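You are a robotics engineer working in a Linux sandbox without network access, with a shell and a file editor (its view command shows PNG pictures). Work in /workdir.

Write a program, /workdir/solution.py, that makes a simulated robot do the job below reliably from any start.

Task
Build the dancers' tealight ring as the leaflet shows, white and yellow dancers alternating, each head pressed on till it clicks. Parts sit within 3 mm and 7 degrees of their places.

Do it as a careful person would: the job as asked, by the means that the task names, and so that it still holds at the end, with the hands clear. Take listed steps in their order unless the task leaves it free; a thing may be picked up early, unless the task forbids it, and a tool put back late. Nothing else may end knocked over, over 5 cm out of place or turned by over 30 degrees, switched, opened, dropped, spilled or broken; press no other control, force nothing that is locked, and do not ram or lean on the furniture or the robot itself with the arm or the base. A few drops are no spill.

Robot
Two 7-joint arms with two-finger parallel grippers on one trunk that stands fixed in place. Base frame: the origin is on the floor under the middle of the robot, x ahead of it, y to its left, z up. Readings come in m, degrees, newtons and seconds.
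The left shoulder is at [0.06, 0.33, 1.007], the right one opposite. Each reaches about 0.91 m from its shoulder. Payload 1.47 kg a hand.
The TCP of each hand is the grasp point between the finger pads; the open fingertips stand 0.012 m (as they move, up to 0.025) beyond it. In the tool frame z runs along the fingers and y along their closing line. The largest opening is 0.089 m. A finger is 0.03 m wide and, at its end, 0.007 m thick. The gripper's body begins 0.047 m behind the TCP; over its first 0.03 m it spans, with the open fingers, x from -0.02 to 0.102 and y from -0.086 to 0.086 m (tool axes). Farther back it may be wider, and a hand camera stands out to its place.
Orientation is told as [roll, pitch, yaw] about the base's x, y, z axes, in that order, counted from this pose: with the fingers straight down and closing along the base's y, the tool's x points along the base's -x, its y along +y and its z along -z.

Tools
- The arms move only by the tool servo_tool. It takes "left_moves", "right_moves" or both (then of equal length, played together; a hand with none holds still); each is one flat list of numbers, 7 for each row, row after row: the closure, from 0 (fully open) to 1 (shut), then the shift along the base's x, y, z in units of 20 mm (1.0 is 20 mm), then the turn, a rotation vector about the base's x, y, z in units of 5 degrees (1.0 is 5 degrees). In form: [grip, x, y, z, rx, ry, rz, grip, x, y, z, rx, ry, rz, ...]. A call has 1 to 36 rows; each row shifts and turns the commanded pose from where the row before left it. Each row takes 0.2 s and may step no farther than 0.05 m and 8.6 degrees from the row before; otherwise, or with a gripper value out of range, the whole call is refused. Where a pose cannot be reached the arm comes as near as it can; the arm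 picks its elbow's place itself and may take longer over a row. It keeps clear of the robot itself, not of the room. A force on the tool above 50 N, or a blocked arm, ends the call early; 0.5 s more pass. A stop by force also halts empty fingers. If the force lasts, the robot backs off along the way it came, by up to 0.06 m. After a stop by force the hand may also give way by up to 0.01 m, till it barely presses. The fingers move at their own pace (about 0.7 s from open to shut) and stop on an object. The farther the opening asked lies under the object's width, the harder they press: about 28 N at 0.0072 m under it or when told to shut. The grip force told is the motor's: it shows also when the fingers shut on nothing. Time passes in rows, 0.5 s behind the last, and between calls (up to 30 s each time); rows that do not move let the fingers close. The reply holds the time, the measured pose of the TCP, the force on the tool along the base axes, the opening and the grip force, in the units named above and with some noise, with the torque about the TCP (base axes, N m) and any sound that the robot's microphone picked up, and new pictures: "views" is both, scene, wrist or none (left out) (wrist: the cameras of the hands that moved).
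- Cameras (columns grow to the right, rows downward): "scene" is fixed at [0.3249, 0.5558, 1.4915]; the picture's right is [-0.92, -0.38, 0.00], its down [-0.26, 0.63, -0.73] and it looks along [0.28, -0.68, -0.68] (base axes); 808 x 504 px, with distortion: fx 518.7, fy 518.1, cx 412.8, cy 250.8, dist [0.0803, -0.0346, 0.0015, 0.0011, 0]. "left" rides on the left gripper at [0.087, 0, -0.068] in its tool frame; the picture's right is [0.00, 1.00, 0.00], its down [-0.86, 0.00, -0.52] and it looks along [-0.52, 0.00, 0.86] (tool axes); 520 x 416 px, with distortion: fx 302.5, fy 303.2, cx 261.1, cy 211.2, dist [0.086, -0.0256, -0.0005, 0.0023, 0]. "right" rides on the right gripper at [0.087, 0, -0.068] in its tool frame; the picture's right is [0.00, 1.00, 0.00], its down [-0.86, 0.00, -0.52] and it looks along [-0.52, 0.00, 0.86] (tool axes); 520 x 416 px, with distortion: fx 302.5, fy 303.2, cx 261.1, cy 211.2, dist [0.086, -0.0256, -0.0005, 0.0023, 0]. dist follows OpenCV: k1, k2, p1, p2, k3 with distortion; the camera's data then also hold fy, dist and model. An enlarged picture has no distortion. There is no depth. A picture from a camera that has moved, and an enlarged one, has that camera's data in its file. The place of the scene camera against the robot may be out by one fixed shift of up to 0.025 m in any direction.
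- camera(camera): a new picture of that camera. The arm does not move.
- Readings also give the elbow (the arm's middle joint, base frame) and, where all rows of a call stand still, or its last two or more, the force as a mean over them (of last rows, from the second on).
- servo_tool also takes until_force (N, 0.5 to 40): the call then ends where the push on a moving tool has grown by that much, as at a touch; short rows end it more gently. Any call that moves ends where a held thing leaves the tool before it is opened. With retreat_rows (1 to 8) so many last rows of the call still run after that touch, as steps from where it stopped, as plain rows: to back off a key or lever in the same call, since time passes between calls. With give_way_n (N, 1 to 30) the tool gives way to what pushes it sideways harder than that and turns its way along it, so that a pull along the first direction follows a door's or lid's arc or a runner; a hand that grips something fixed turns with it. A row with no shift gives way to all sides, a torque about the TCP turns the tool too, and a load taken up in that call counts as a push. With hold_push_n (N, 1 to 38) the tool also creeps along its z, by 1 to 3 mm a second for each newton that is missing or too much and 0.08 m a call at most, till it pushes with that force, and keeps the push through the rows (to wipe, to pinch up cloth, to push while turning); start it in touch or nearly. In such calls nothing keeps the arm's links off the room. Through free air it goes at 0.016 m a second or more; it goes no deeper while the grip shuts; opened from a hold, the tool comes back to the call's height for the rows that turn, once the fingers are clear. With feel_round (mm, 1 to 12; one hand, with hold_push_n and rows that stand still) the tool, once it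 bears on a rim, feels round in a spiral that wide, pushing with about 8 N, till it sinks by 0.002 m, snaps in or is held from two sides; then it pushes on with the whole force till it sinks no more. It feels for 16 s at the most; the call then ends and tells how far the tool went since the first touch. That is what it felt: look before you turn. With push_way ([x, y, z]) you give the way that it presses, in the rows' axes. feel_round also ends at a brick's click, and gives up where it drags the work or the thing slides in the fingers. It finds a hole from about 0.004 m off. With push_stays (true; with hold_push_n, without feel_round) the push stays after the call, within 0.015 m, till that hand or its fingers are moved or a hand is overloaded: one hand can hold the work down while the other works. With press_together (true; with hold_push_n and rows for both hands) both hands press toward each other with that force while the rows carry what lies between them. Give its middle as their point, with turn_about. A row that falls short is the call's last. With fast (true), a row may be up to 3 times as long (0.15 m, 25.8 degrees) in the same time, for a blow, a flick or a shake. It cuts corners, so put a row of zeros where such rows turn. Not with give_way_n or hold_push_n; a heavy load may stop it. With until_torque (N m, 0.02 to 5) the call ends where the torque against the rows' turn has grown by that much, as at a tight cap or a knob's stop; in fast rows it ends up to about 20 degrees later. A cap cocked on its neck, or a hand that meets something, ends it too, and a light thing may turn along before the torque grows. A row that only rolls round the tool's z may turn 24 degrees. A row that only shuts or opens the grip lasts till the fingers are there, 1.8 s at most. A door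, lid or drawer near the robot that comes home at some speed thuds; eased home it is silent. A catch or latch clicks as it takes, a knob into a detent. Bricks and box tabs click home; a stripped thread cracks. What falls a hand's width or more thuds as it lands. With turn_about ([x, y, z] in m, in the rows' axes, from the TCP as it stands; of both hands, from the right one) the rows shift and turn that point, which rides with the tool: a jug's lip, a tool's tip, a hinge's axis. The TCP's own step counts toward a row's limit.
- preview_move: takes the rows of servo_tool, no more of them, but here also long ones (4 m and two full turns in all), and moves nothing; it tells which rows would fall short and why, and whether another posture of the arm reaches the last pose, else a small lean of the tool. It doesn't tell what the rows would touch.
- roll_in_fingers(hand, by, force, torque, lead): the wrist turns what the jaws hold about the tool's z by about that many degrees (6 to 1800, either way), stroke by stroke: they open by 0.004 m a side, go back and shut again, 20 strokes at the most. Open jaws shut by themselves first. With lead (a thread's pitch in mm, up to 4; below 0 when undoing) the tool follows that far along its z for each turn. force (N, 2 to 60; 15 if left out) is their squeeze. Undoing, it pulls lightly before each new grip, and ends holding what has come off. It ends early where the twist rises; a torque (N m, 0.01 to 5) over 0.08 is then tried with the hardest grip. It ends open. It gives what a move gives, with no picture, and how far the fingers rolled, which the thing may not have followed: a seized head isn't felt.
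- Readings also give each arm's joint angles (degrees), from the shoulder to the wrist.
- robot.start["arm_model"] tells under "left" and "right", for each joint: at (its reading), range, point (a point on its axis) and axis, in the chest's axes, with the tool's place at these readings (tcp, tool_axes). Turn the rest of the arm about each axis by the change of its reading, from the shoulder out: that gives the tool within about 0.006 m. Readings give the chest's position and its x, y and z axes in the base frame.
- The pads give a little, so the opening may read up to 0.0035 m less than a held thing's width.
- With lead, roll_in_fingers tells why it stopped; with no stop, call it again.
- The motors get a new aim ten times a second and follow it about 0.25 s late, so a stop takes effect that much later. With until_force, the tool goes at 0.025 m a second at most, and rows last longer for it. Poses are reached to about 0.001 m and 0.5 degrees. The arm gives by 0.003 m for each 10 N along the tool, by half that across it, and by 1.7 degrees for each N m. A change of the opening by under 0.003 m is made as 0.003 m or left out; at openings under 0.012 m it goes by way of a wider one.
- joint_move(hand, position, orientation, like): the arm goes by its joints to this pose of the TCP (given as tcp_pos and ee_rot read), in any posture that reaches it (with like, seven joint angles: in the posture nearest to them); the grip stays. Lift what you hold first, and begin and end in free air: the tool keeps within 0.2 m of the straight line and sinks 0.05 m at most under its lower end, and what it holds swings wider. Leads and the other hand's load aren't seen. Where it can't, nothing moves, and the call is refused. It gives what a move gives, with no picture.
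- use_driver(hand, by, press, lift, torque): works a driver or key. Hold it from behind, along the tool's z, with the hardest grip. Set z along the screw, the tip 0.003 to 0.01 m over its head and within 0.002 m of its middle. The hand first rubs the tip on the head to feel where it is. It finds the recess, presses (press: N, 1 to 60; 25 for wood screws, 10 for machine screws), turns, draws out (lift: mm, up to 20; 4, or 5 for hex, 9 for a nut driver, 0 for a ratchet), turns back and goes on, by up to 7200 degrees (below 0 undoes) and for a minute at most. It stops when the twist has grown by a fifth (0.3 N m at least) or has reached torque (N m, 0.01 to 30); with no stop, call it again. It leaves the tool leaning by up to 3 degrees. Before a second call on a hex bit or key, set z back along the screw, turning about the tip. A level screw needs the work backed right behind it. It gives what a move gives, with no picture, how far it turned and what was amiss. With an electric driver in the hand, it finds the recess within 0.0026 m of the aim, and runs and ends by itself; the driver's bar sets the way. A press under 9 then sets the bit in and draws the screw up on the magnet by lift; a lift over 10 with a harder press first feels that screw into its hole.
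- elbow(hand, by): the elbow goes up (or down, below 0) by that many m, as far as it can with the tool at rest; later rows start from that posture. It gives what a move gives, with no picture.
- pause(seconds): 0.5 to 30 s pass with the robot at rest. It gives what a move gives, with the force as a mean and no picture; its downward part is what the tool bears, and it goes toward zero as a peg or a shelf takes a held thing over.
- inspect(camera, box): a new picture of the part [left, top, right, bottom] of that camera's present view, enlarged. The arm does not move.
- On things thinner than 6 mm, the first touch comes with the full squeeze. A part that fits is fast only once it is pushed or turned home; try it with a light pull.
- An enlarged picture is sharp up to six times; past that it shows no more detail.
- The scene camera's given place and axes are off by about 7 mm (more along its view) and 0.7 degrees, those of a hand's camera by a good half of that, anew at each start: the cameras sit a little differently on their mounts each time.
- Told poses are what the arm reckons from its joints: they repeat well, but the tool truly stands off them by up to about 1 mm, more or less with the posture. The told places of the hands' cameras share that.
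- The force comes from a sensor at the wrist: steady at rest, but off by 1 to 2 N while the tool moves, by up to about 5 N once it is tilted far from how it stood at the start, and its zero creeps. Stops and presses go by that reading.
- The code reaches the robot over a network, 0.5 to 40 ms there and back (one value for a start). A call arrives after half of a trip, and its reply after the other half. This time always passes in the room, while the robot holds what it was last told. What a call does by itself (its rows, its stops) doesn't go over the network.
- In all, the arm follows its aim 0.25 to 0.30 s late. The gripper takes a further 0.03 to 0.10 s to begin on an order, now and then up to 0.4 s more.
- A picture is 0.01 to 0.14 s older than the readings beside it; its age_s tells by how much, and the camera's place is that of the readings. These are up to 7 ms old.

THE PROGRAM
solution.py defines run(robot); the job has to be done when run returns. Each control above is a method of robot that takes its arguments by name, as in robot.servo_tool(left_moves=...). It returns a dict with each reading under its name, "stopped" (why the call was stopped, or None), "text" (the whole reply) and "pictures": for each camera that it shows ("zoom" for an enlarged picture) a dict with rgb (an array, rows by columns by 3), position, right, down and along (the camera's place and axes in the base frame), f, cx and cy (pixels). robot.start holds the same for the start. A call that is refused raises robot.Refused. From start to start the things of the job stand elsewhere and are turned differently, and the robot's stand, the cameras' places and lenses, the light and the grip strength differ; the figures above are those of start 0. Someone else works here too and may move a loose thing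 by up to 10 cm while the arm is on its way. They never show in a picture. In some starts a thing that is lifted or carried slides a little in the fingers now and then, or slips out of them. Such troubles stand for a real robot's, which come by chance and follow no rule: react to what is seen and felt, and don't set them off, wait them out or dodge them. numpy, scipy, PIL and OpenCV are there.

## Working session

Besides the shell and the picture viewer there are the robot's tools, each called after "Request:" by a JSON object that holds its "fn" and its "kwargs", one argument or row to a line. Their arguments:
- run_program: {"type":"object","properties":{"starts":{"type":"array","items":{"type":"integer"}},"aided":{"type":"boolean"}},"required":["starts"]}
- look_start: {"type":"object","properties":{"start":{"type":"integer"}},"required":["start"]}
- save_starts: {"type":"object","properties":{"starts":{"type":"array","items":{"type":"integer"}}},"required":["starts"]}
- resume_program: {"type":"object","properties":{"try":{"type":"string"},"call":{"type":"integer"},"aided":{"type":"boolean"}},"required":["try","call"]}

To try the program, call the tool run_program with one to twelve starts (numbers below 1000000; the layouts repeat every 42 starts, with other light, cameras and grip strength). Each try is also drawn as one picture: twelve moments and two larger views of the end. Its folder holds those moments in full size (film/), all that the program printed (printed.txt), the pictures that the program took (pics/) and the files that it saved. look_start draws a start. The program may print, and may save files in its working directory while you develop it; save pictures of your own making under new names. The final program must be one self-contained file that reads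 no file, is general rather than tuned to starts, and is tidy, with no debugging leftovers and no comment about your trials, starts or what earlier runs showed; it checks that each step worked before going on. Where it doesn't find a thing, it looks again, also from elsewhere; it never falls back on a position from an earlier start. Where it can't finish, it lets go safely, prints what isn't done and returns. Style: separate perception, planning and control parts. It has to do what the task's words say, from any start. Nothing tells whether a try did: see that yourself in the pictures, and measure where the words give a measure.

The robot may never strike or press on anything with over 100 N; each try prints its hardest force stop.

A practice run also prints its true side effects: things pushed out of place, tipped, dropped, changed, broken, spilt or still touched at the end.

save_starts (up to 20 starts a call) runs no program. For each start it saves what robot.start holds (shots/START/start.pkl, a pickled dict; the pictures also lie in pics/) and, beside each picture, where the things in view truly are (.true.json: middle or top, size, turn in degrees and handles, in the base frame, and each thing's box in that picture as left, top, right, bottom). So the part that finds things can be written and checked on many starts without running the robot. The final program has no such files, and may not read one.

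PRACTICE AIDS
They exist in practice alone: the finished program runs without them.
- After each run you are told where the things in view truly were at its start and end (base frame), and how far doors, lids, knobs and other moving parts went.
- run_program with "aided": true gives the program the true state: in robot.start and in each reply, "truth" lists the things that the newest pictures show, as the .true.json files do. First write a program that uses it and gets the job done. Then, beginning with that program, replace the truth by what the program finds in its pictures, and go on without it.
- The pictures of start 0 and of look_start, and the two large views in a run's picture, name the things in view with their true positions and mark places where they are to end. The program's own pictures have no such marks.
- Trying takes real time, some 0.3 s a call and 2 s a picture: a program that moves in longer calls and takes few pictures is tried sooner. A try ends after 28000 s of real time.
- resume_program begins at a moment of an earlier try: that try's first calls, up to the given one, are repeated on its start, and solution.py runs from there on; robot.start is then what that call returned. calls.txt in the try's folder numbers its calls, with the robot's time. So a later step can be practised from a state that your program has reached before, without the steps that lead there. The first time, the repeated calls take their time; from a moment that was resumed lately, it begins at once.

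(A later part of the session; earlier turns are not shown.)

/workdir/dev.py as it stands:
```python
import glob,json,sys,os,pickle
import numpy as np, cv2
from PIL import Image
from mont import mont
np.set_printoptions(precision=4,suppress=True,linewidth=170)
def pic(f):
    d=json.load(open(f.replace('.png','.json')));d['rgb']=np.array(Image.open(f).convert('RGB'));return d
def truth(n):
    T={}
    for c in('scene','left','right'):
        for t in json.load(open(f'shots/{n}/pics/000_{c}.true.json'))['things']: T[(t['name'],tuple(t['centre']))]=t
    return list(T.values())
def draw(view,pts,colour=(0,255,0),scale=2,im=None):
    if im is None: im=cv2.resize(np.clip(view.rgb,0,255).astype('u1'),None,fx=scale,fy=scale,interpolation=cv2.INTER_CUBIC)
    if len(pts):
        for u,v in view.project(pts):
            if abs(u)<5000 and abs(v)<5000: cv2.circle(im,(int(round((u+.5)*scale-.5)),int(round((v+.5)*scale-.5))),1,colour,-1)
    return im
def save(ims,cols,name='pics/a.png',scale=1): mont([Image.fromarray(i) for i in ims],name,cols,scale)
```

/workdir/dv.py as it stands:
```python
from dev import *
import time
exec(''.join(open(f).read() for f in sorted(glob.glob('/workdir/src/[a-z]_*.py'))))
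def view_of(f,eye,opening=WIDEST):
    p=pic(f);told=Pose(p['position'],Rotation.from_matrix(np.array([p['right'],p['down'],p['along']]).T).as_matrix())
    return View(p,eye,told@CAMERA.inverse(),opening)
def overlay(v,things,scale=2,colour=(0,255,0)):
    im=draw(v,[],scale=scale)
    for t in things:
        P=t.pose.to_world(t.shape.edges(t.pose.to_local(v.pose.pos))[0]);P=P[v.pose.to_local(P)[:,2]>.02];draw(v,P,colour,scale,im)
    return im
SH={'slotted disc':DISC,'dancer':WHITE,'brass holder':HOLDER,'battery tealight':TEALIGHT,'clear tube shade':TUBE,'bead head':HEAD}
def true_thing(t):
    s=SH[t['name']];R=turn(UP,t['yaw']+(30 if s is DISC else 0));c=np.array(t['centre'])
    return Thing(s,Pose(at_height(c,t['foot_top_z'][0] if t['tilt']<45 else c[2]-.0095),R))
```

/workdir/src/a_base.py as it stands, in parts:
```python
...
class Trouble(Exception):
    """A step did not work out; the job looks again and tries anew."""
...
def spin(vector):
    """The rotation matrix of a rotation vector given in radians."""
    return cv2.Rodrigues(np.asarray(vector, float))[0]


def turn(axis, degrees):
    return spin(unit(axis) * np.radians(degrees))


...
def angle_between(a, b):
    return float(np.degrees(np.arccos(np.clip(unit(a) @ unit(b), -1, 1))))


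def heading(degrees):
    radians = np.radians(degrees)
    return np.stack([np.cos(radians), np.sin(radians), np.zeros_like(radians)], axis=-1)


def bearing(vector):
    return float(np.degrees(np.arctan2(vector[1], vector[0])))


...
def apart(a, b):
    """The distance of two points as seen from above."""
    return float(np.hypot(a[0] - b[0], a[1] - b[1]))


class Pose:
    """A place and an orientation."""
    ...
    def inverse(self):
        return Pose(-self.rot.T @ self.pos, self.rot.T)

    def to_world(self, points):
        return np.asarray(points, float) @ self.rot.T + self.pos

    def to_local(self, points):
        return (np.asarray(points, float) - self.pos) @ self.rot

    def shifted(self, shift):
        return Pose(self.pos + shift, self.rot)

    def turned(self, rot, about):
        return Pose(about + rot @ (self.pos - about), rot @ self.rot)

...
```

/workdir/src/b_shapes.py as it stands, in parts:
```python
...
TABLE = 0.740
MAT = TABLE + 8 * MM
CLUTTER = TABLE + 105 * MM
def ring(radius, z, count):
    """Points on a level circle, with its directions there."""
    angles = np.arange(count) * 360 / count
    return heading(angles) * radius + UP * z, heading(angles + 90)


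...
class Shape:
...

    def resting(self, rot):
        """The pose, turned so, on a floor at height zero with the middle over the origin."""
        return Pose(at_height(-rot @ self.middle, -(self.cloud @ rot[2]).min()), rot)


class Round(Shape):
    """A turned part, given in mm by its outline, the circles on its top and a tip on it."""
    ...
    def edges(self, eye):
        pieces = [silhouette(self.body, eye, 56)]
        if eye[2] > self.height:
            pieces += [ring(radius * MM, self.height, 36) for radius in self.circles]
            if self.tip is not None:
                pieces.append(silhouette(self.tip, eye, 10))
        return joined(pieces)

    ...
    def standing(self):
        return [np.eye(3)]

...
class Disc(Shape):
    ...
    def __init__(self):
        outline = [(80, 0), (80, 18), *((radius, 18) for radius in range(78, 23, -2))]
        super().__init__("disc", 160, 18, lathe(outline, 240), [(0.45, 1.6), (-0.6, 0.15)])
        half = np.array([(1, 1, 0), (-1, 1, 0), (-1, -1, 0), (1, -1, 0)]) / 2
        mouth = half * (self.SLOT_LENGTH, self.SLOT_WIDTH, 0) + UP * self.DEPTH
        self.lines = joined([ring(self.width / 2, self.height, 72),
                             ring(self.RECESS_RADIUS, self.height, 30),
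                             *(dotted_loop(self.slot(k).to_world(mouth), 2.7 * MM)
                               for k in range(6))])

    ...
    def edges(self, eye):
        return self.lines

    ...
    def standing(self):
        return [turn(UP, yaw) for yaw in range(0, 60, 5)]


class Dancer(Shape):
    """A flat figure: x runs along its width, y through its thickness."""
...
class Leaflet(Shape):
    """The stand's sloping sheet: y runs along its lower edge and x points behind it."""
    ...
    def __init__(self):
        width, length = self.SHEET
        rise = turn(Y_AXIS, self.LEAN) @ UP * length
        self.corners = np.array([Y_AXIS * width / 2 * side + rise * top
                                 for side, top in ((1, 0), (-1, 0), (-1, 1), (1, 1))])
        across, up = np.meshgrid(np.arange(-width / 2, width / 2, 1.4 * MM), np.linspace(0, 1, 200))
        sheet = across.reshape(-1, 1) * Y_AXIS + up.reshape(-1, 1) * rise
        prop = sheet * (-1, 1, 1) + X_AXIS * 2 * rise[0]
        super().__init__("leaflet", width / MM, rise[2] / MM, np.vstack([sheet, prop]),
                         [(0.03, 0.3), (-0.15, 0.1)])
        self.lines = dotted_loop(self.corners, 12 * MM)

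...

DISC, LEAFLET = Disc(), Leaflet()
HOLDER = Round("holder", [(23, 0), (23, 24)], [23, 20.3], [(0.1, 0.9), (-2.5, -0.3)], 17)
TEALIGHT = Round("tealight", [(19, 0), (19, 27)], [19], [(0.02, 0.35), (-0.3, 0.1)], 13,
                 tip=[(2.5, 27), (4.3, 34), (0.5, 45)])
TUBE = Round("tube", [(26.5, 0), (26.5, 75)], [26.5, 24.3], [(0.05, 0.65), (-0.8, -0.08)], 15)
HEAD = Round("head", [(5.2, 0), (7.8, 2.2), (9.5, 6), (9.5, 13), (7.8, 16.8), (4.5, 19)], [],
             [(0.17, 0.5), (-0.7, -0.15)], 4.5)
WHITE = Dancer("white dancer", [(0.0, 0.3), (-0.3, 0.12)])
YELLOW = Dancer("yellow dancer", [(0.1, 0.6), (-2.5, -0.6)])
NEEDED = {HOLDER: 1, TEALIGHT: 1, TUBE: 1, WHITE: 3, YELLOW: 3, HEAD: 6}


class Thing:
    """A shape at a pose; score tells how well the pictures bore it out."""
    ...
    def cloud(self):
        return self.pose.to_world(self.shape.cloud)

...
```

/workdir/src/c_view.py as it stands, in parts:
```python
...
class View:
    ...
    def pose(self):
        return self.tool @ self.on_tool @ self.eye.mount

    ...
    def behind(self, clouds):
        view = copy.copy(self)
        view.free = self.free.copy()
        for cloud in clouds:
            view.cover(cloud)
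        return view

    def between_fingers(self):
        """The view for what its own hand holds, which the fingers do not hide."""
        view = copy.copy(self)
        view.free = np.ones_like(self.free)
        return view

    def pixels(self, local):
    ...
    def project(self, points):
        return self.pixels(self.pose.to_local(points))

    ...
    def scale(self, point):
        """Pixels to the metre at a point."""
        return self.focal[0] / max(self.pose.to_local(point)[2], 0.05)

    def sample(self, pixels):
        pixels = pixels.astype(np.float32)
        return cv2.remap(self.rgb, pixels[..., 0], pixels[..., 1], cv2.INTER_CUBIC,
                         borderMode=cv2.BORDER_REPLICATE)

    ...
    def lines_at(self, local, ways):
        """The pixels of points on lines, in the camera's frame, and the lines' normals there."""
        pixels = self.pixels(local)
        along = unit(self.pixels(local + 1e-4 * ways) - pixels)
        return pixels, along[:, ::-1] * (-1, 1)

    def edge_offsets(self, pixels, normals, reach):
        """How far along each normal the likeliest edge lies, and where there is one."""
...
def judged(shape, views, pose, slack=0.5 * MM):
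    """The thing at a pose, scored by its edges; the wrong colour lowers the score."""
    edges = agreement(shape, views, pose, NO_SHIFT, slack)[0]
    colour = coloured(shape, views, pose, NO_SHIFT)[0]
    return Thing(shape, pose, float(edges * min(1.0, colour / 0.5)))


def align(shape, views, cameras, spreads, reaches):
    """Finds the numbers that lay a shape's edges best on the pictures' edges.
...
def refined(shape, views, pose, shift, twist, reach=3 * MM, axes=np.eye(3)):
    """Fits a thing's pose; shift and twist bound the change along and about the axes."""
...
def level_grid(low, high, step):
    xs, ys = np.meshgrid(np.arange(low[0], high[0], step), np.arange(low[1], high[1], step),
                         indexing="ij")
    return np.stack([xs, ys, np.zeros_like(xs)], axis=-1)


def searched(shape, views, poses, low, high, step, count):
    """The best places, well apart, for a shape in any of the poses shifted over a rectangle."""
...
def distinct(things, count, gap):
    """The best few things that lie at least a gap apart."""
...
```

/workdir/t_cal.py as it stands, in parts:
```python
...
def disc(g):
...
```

View /workdir/pics/a.png

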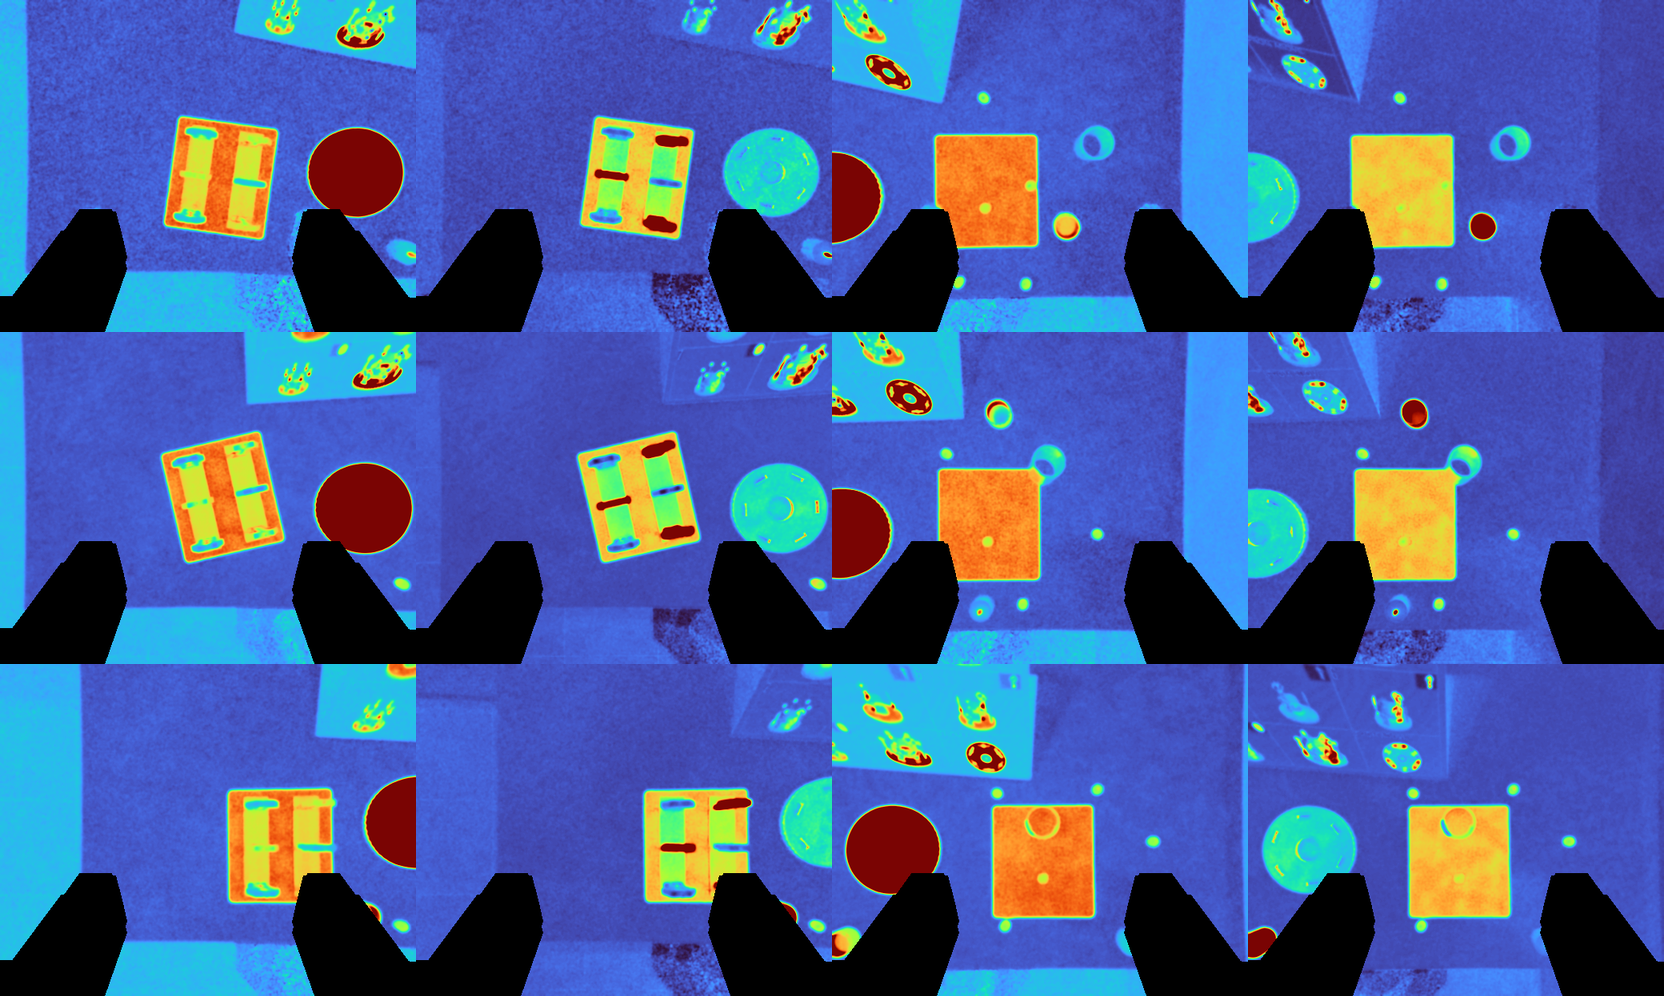

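```bash
cd /workdir && cat > t4.py <<'E'
from dv import *
eye=Eye();eye.mount=Pose([.0025,.00066,-.0052],spin(np.radians([-.27,.32,-.11])))
def fitshape(make,p0,sp,groups,label):
    # groups: list of (views,pose)
    from scipy.optimize import least_squares
    p=np.array(p0,float);poses=[g[1] for g in groups]
    for it in range(5):
        S=make(p)
        poses=[refined(S,g[0],q,.004,g[2],reach=.004 if it==0 else .001).pose for g,q in zip(groups,poses)]
        rows=[];rhs=[]
        for g,q in zip(groups,poses):
            for v in g[0]:
                c=q.inverse()@v.pose;P,T=S.edges(c.pos);px,n=v.lines_at(c.to_local(P),T@c.rot);sc=v.scale(q.pos)
                o,ok=v.edge_offsets(px,n,max(2,.0008*sc));J=[]
                for k in range(len(p)):
                    d=p.copy();d[k]+=.05;P2,_=make(d).edges(c.pos);J.append(((v.pixels(c.to_local(P2))-px)*n).sum(1)/.05/sc*1e3)
                rows.append(np.array(J).T[ok]);rhs.append(o[ok]/sc*1e3)
        A=np.vstack(rows);b=np.concatenate(rhs)
        r=least_squares(lambda d:np.r_[A@d-b,.1*(p+d-p0)/np.array(sp)],np.zeros(len(p)),loss='cauchy',f_scale=.1);p=p+r.x
    print(label,p.round(2),np.median(abs(b)).round(3),[(q.pos.round(4),round(angle_between(q.axis,UP),1)) for q in poses])
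    S=make(p);return [overlay(v,[Thing(S,q)],scale=1) for g,q in zip(groups,poses) for v in g[0]]
V=lambda *fs:[view_of('runs/'+f+'.png',eye).between_fingers() for f in fs]
tn=[(-9,9),(-9,9)]
ims=[]
def lying(yaw,c):
    R=turn(heading(yaw),90);return Pose(np.array(c)-R@HEAD.middle,R)
g=[(V('010_start1/pics/129_zoom','010_start1/pics/133_zoom','010_start1/pics/136_zoom'),lying(90,[.349,-.193,.7495]),5),
   (V('003_start1/pics/040_zoom','003_start1/pics/038_right'),Pose([.472,-.238,.748]),.1)]
ims+=fitshape(lambda p:Round('h',[(p[0],0),(p[1],p[2]),(9.5,p[3]),(9.5,p[4]),(p[5],p[6]),(p[7],p[8])],[],tn,4),[5.2,7.8,2.2,6,13,7.8,16.8,4.5,19],[1]*9,g,'head')[:4]
ims+=fitshape(lambda p:Round('h',[(23,0),(23,p[0])],[p[1],p[2]],tn,4),[24,23,20.3],[.2,1,1],[(V('003_start1/pics/021_zoom','003_start1/pics/019_right'),Pose([.345,.04,.74]),.1)],'holder')[:1]
ims+=fitshape(lambda p:Round('h',[(19,0),(19,p[0])],[p[1]],tn,4,tip=[(p[2],p[0]),(p[3],p[4]),(p[5],45)]),[24,19,2.5,4.3,34,.5],[5,1,1,1,3,1],[(V('003_start1/pics/026_zoom','003_start1/pics/024_right','003_start1/pics/029_right'),Pose([.527,-.3,.748]),.1)],'tealight')[::2]
ims+=fitshape(lambda p:Round('h',[(p[0],0),(p[0],75)],[p[0],p[1]],tn,4),[26.5,24.3],[1,1],[(V('003_start1/pics/030_zoom','003_start1/pics/029_right'),Pose([.572,-.238,.748]),.1)],'tube')[:1]
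save(ims,4)
E
python3 t4.py
```

```text
head [ 5.25  8.01  2.16  5.24 13.47  8.04 16.78  4.5  19.03] 0.048 [(array([ 0.3401, -0.1934,  0.7484]), 91.4), (array([ 0.4715, -0.2388,  0.7462]), 0.0)]
holder [23.31 23.17 19.95] 0.195 [(array([0.3462, 0.0393, 0.7355]), 0.3)]
tealight [24.   18.87  2.45  4.35 30.53  0.13] 0.201 [(array([ 0.5273, -0.3   ,  0.7489]), 0.1)]
tube [26.51 24.42] 0.123 [(array([ 0.5725, -0.2379,  0.7446]), 0.2)]
```

View /workdir/pics/a.png

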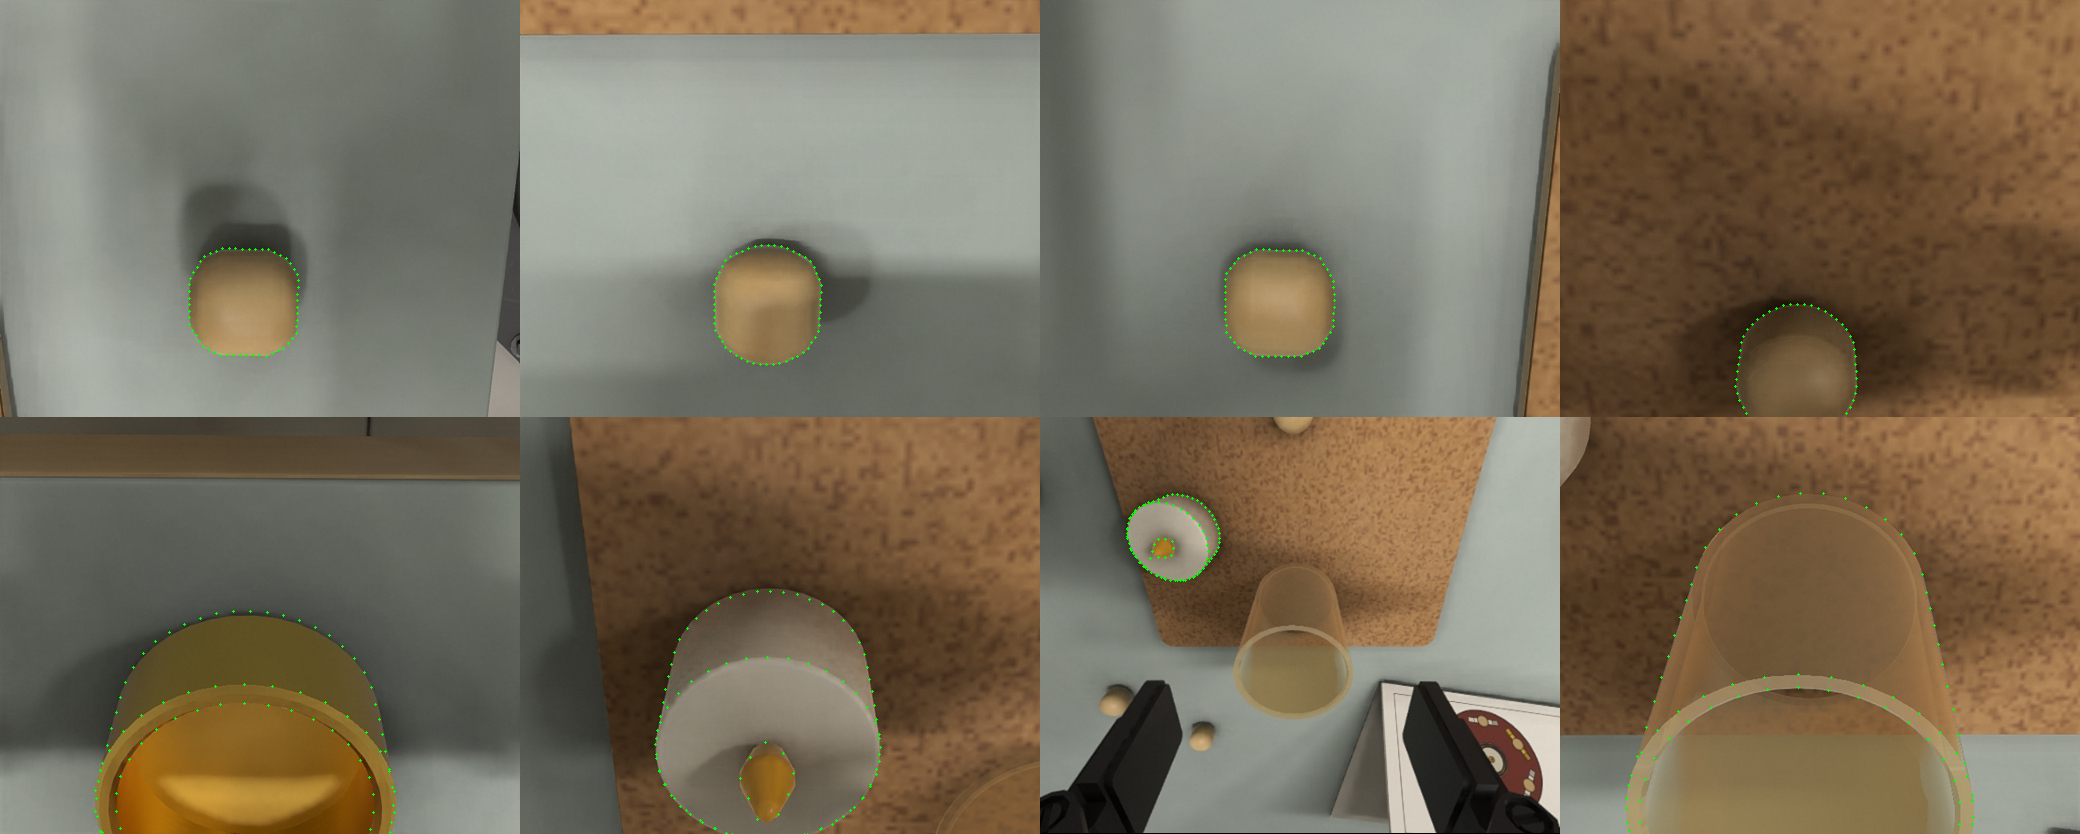

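```bash
cd /workdir && python3 - <<'E'
s=open('src/b_shapes.py').read()
a=s.index('DISC, LEAFLET = ');b=s.index('NEEDED')
s=s[:a]+'''DISC, LEAFLET = Disc(), Leaflet()
HOLDER = Round("holder", [(22, 0), (22.8, 1), (22.8, 24)], [22.8, 19.8],
               [(0.05, 0.8), (-2.5, -0.35)], 16)
TEALIGHT = Round("tealight", [(18.9, 0), (18.9, 24)], [18.9], [(0.035, 0.2), (-0.16, 0.04)], 12,
                 tip=[(2.5, 24), (4.35, 30.5), (0.2, 45)])
TUBE = Round("tube", [(26.5, 0), (26.5, 75)], [26.5, 24.4], [(0.04, 0.5), (-0.55, -0.07)], 21)
HEAD = Round("head", [(5.2, 0), (8, 2.2), (9.5, 5.4), (9.5, 13.6), (8, 16.8), (5.2, 19)], [],
             [(0.13, 0.34), (-0.42, -0.12)], 4)
WHITE = Dancer("white dancer", [(0.0, 0.22), (-0.18, 0.06)])
YELLOW = Dancer("yellow dancer", [(0.1, 0.5), (-2.5, -0.45)])
'''+s[b:]
s=s.replace('[(0.45, 1.6), (-0.6, 0.15)]','[(0.45, 1.2), (-0.3, 0.05)]').replace('[(0.03, 0.3), (-0.15, 0.1)]','[(0.04, 0.2), (-0.1, 0.06)]')
s=s.replace('''    def resting(self, rot):''','''    def leaning(self):
        return [turn(heading(way), 14) @ rot for way in range(0, 360, 45) for rot in self.standing()]

    def resting(self, rot):''')
open('src/b_shapes.py','w').write(s)
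E
cat > src/d_survey.py <<'E'


CELL = 2 * MM
MAP_LOW, MAP_HIGH = np.array([0.0, -0.9]), np.array([1.3, 0.9])
MAP = level_grid(MAP_LOW, MAP_HIGH, CELL)
FOUND, SURE = 0.35, 0.5


def map_cells(points):
    cells = np.clip((points[..., :2] - MAP_LOW) / CELL + 0.5, 0, np.subtract(MAP.shape[:2], 1))
    return cells[..., 0].astype(np.intp), cells[..., 1].astype(np.intp)


def learn_table_tint(views):
    """The table is the greenest large area in a camera's pictures."""
    eye = views[0].eye
    points = level_grid((0.5, -0.45), (0.9, 0.6), 5 * MM).reshape(-1, 3) + UP * TABLE
    tints = np.vstack([tint[seen] for tint, seen in (view.tints(points) for view in views)])
    usual = np.median(tints[tints[:, 0] < np.percentile(tints[:, 0], 30)], axis=0)
    for _ in range(4):
        usual = np.median(tints[np.linalg.norm(tints - usual, axis=1) < 0.03], axis=0)
    eye.table_tint = eye.table_tint + usual


def tidied(mask, operation, size):
    kernel = cv2.getStructuringElement(cv2.MORPH_ELLIPSE, (int(size / CELL) | 1,) * 2)
    return cv2.morphologyEx(mask.astype(np.uint8), operation, kernel)


def hulls(mask, least_area, merged=False):
    """Fills the convex outline of each large patch of a mask, or of all of them together."""
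    patches = [patch for patch in cv2.findContours(mask, cv2.RETR_EXTERNAL, cv2.CHAIN_APPROX_SIMPLE)[0]
               if cv2.contourArea(patch) * CELL ** 2 > least_area]
    filled = np.zeros_like(mask)
    for patch in [np.vstack(patches)] if merged and patches else patches:
        cv2.fillConvexPoly(filled, cv2.convexHull(patch), 1)
    return filled > 0


class Table:
    """The table top, its mats, the rack's rails and the wall, mapped by their colours."""

    def __init__(self, views):
        votes = np.zeros((4, *MAP.shape[:2]))
        for view in views:
            tints, seen = view.tints(MAP + UP * (TABLE + MAT) / 2)
            red, blue = tints[..., 0], tints[..., 1]
            wooden = (red > 0.18) & (red < 0.48) & (blue < -0.17)
            votes += seen & np.array([seen, (abs(red) < 0.03) & (abs(blue) < 0.03), wooden,
                                      wooden & (red < 0.3) & (blue > -0.32)])
        bare, wooden, pale = votes[1:] > 0.45 * votes[0]
        self.top = hulls(tidied(bare, cv2.MORPH_OPEN, 10 * MM), 0.003, merged=True)
        if not self.top.any():
            raise Trouble("the table is not in sight")
        self.low, self.high = MAP[self.top].min(axis=0), MAP[self.top].max(axis=0)
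        wooden = tidied(wooden & self.top, cv2.MORPH_CLOSE, 6 * MM)
        mats = tidied(tidied(wooden, cv2.MORPH_OPEN, 60 * MM), cv2.MORPH_DILATE, 24 * MM) & wooden
        mats = tidied(tidied(mats, cv2.MORPH_CLOSE, 40 * MM), cv2.MORPH_OPEN, 26 * MM) > 0
        rails = tidied(tidied(pale & mats, cv2.MORPH_OPEN, 22 * MM), cv2.MORPH_CLOSE, 36 * MM) > 0
        self.ground = np.select([MAP[..., 1] < self.low[1] + 4 * MM, rails, mats, self.top],
                                [3.0, MAT + 10 * MM, MAT, TABLE], TABLE - 0.02).astype(np.float32)

    def floors(self, point, radius):
        """The heights on which a thing near this point may rest."""
        around = point + np.vstack([ring(radius, 0, 12)[0], np.zeros(3)])
        heights = np.unique(self.ground[map_cells(around)])
        return sorted({TABLE, MAT} | {float(z) for z in heights if MAT + MM < z < CLUTTER})


def hidden_by(views, things, point):
    """The views without what is covered by those things that stand before a point."""
    result = []
    for view in views:
        eye = view.pose.pos
        sight = point - eye
        result.append(view.behind(
            thing.cloud[::5] for thing in things
            if thing.shape is not DISC and apart(thing.middle, eye) < apart(point, eye) + 0.01
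            and (thing.middle - eye) @ sight < sight @ sight))
    return result


def placed(shape, rots, floors):
    return [shape.resting(rot).shifted(UP * floor) for rot in rots for floor in floors]


def find_large(shape, views, table, step, floors=(TABLE,)):
    """Finds the disc or the leaflet, which stand level on the table."""
    rough = searched(shape, views, placed(shape, shape.standing(), floors), table.low,
                     table.high + (0.1, 0, 0), step, 3)
    fits = [refined(shape, views, thing.pose, (0.01, 0.01, 0.002), (0.3, 0.3, 5), reach=1.5 * step)
            for thing in rough]
    fits = [judged(shape, views, fit.pose, slack=step / 2) for fit in fits]
    return max((fit for fit in fits if fit.score > FOUND), key=lambda fit: fit.score, default=None)


def find_parts(shape, views, low, high, rots, count):
    """Candidates for a loose part in a rectangle of the table, the likeliest first."""
    step = 2.5 * MM if shape is HEAD else 4 * MM
    rough = searched(shape, views, placed(shape, rots, (TABLE, MAT)), low, high, step, 3 * count + 6)
    fits = [refined(shape, views, thing.pose, 4 * MM, 1 if shape is HEAD else 5, reach=step)
            for thing in rough if thing.score > 0.4 * FOUND]
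    return distinct([fit for fit in fits if fit.score > FOUND], count + 3, 0.7 * shape.width)


def find_again(thing, views, floors, rots, radius):
    """The best fit near where a thing was thought to be, in any of the given attitudes."""
    shape = thing.shape
    corner = np.array([radius, radius, 0])
    step = max(1.5 * MM, radius / 15)
    rough = [hit for pose in placed(shape, rots, floors)
             for hit in searched(shape, views, [pose], thing.middle - corner, thing.middle + corner,
                                 step, 1)]
    rough = sorted(rough, key=lambda hit: -hit.score)[:6] + [thing]
    fits = [refined(shape, views, hit.pose, 3 * MM, 8, reach=1.2 * step) for hit in rough]
    return max(fits, key=lambda fit: fit.score)


def calibrate(views, disc):
    """Fits a camera's seat on its hand to views of the disc from all round; gives the disc."""
    eye = views[0].eye

    def disc_pose(numbers):
        return Pose(disc.pose.pos + numbers[6:9], spin(UP * numbers[9]) @ disc.pose.rot)

    def mount(numbers):
        return Pose(numbers[:3], spin(numbers[3:6]))

    def cameras(numbers):
        back = disc_pose(numbers).inverse()
        return [back @ view.tool @ view.on_tool @ mount(numbers) for view in views]

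    spreads = [4 * MM, 4 * MM, 7 * MM, 0.01, 0.01, 0.01, 0.01, 0.01, 0.5 * MM, 0.05]
    numbers = align(DISC, views, cameras, spreads, np.geomspace(9 * MM, 0.4 * MM, 12))
    eye.mount = mount(numbers)
    return min((judged(DISC, [view], disc_pose(numbers)) for view in views), key=lambda fit: fit.score)


def hole_darkness(view, head, end):
    """How much darker than its rim the middle of one end of a head looks, or None if averted."""
    centre = head.pose.to_world(UP * HEAD.height * end)
    outward = head.pose.axis * (2 * end - 1)
    if angle_between(outward, view.pose.pos - centre) > 68:
        return None
    inner, outer = (np.vstack([ring(radius * MM, HEAD.height * end, 24)[0] for radius in radii])
                    for radii in ((0.7, 1.4, 2.1), (4.4, 5.0)))
    pixels = [view.project(head.pose.to_world(points)) for points in (inner, outer)]
    if not view.cells(pixels[1])[2].all():
        return None
    middle, rim = (np.percentile(view.sample(spot[None]).sum(axis=2), 25) for spot in pixels)
    return 1 - middle / max(rim, 1)


def with_hole_known(head, views):
    """The head with its foot at the hole's end, or None if the views show neither end."""
    darkness = [[dark for dark in (hole_darkness(view, head, end) for view in views)
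                 if dark is not None] for end in (0, 1)]
    if not any(darkness):
        return None
    foot, top = (np.mean(values) - HOLE_DARKNESS if values else 0.0 for values in darkness)
    if foot >= top:
        return head
    return Thing(HEAD, head.pose.turned(turn(head.pose.rot[:, 0], 180), head.middle), head.score)


HOLE_DARKNESS = 0.2
E
cat > t5.py <<'E'
from dv import *
ims=[]
for n in map(int,sys.argv[1:]):
    fs=[f for f in sorted(glob.glob(f'runs/008_start{n}/pics/*.png')) if '000_' not in f and 'zoom' not in f]
    E={'left':Eye(),'right':Eye()};V=[view_of(f,E['left' if 'left' in f else 'right']) for f in fs]
    t=time.time()
    for e in E.values():learn_table_tint([v for v in V if v.eye is e])
    T=Table(V);t1=time.time()
    D=find_large(DISC,V,T,6*MM);t2=time.time();L=find_large(LEAFLET,V,T,12*MM);t3=time.time()
    print(n,'table',T.low,T.high,'disc',D.pose.pos,round(D.score,2),'leaf',L and (L.pose.pos,bearing(L.pose.rot[:,0]),round(L.score,2)),np.round([t1-t,t2-t1,t3-t2],1))
    TT=[true_thing(t) for t in truth(n)]
    al=[D]+([L] if L else [])
    for s,c in NEEDED.items():
        t=time.time();W=[v.behind([L.cloud[::50]]) if L else v for v in (V[:1] if isinstance(s,Dancer) else V[1:])]
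        F=find_parts(s,W,T.low,T.high,s.standing(),c);al+=F[:c]
        def err(f):
            c=[np.linalg.norm(f.middle-q.middle) for q in TT if q.shape is s or (q.shape is WHITE and s is YELLOW)];return round(min(c)*1e3) if c else -1
        print('   ',s.name,round(time.time()-t,1),[(round(f.score,2),err(f)) for f in F])
    ims.append(overlay(V[2],al,1));ims.append(cv2.applyColorMap(np.clip((T.ground[::-1,::-1]-.72)*5000,0,255).astype('u1'),cv2.COLORMAP_TURBO)[100:516,150:800,::-1].copy())
save(ims,4,scale=.7)
E
python3 t5.py 2 6 8 12 14 16 17 18
```

```text
2 table [ 0.354 -0.538  0.   ] [0.906 0.694 0.   ] disc [0.5536 0.094  0.7355] 0.58 leaf (array([0.7698, 0.1095, 0.7397]), -11.96200542771732, 0.77) [0.3 1.3 1.4]
    holder 0.5 [(0.92, 16), (0.36, 667)]
    tealight 0.5 [(0.85, 11), (0.51, 478), (0.39, 515)]
    tube 0.5 [(0.87, 14), (0.4, 685)]
    white dancer 3.1 [(0.76, 9), (0.42, 134), (0.38, 205)]
    yellow dancer 1.2 [(0.53, 11), (0.44, 9), (0.38, 10)]
    head 1.1 [(0.81, 12), (0.75, 16), (0.74, 14), (0.74, 15), (0.63, 12), (0.63, 14), (0.43, 491), (0.4, 462), (0.39, 406)]
6 table [ 0.292 -0.636  0.   ] [0.9   0.598 0.   ] disc [ 0.5246 -0.0433  0.736 ] 0.69 leaf (array([ 0.7171, -0.0223,  0.7408]), -4.545098495658148, 0.84) [0.3 1.3 1.4]
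    holder 0.5 [(0.89, 8), (0.38, 81), (0.38, 397)]
    tealight 0.5 [(0.88, 7), (0.37, 588)]
    tube 0.5 [(0.82, 7), (0.38, 516)]
    white dancer 3.0 [(0.78, 6), (0.63, 41), (0.59, 56), (0.58, 56), (0.52, 58), (0.51, 43)]
    yellow dancer 1.1 [(0.66, 8), (0.45, 7)]
    head 1.1 [(0.83, 9), (0.77, 8), (0.77, 7), (0.73, 7), (0.69, 6), (0.64, 7), (0.54, 367), (0.47, 387), (0.38, 219)]
8 table [ 0.346 -0.486  0.   ] [0.902 0.736 0.   ] disc [0.5335 0.1135 0.7382] 0.68 leaf (array([0.7029, 0.128 , 0.7407]), -1.0177121801174815, 0.84) [0.3 1.1 1.5]
    holder 0.4 [(0.87, 4), (0.46, 280), (0.42, 363)]
    tealight 0.4 [(0.87, 4), (0.54, 453)]
    tube 0.4 [(0.74, 9)]
    white dancer 2.5 [(0.67, 45), (0.57, 4), (0.55, 189), (0.48, 241), (0.45, 126), (0.41, 205)]
    yellow dancer 1.3 [(0.62, 9), (0.44, 7), (0.38, 8)]
    head 0.9 [(0.79, 7), (0.77, 8), (0.76, 7), (0.73, 6), (0.71, 7), (0.48, 206), (0.42, 170), (0.39, 284), (0.37, 161)]
12 table [ 0.35 -0.54  0.  ] [0.9   0.692 0.   ] disc [0.5394 0.0799 0.7312] 0.68 leaf (array([0.7422, 0.0761, 0.7376]), 2.9023444500676137, 0.82) [0.3 1.1 1.3]
    holder 0.4 [(0.89, 9), (0.38, 529)]
    tealight 0.4 [(0.86, 9), (0.44, 533)]
    tube 0.4 [(0.81, 6), (0.38, 628)]
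    white dancer 2.6 [(0.54, 134), (0.54, 7), (0.47, 135), (0.36, 144), (0.36, 59), (0.36, 159)]
    yellow dancer 1.1 [(0.57, 6), (0.47, 8), (0.47, 29)]
    head 1.0 [(0.87, 11), (0.79, 10), (0.7, 12), (0.59, 8), (0.58, 5), (0.56, 4), (0.46, 349), (0.45, 261), (0.45, 359)]
14 table [ 0.396 -0.644  0.   ] [0.9   0.542 0.   ] disc [ 0.6336 -0.0632  0.7305] 0.72 leaf (array([ 0.7969, -0.073 ,  0.7362]), -3.1522404593424826, 0.83) [0.2 1.1 1. ]
    holder 0.4 [(0.91, 12)]
    tealight 0.4 [(0.92, 7), (0.65, 502)]
    tube 0.4 [(0.86, 9), (0.36, 727)]
    white dancer 2.0 [(0.69, 9), (0.57, 6), (0.45, 91), (0.41, 57)]
    yellow dancer 0.9 [(0.68, 6), (0.49, 9), (0.42, 10)]
    head 1.0 [(0.81, 13), (0.78, 9), (0.77, 10), (0.75, 9), (0.75, 4), (0.73, 5), (0.58, 490), (0.52, 447), (0.44, 498)]
16 table [ 0.498 -0.534  0.   ] [0.9  0.69 0.  ] disc [0.7167 0.0987 0.7411] 0.7 leaf None [0.3 0.9 1. ]
    holder 0.4 [(0.89, 9), (0.45, 541), (0.37, 550)]
    tealight 0.4 [(0.7, 10)]
    tube 0.4 [(0.71, 10), (0.41, 508), (0.39, 500), (0.38, 476)]
    white dancer 1.9 [(0.54, 46), (0.46, 148), (0.45, 130), (0.4, 132), (0.37, 178)]
    yellow dancer 0.9 [(0.53, 1), (0.5, 4), (0.46, 2)]
    head 0.9 [(0.68, 10), (0.66, 4), (0.64, 10), (0.64, 4), (0.63, 5), (0.59, 8), (0.39, 238), (0.37, 237), (0.36, 88)]
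17 table [ 0.342 -0.642  0.   ] [0.902 0.594 0.   ] disc [ 0.5702 -0.0095  0.7322] 0.71 leaf (array([ 0.7143, -0.0498,  0.737 ]), -3.6569201634755655, 0.84) [0.3 1.1 1.4]
    holder 0.5 [(0.88, 8), (0.38, 218)]
    tealight 0.5 [(0.82, 5), (0.52, 624), (0.36, 735)]
    tube 0.5 [(0.79, 8), (0.53, 477), (0.41, 518)]
    white dancer 2.8 [(0.56, 64), (0.55, 68), (0.43, 73), (0.39, 63)]
    yellow dancer 1.1 [(0.59, 14), (0.56, 19)]
    head 1.1 [(0.84, 4), (0.76, 9), (0.74, 6), (0.72, 8), (0.69, 7), (0.69, 190), (0.65, 6), (0.56, 358), (0.4, 110)]
18 table [ 0.298 -0.49   0.   ] [0.9   0.732 0.   ] disc [0.5232 0.1572 0.7412] 0.6 leaf (array([0.711 , 0.129 , 0.7445]), 2.556700299711323, 0.85) [0.3 1.2 1.6]
    holder 0.5 [(0.89, 4), (0.45, 449), (0.36, 484)]
    tealight 0.5 [(0.9, 7), (0.53, 627)]
    tube 0.4 [(0.69, 8)]
    white dancer 2.9 [(0.57, 109), (0.5, 174), (0.49, 211), (0.43, 38)]
    yellow dancer 1.3 [(0.55, 10), (0.42, 7), (0.42, 10)]
    head 1.0 [(0.76, 7), (0.72, 3), (0.72, 4), (0.68, 3), (0.67, 4), (0.66, 5), (0.43, 91), (0.4, 413), (0.37, 185)]
```

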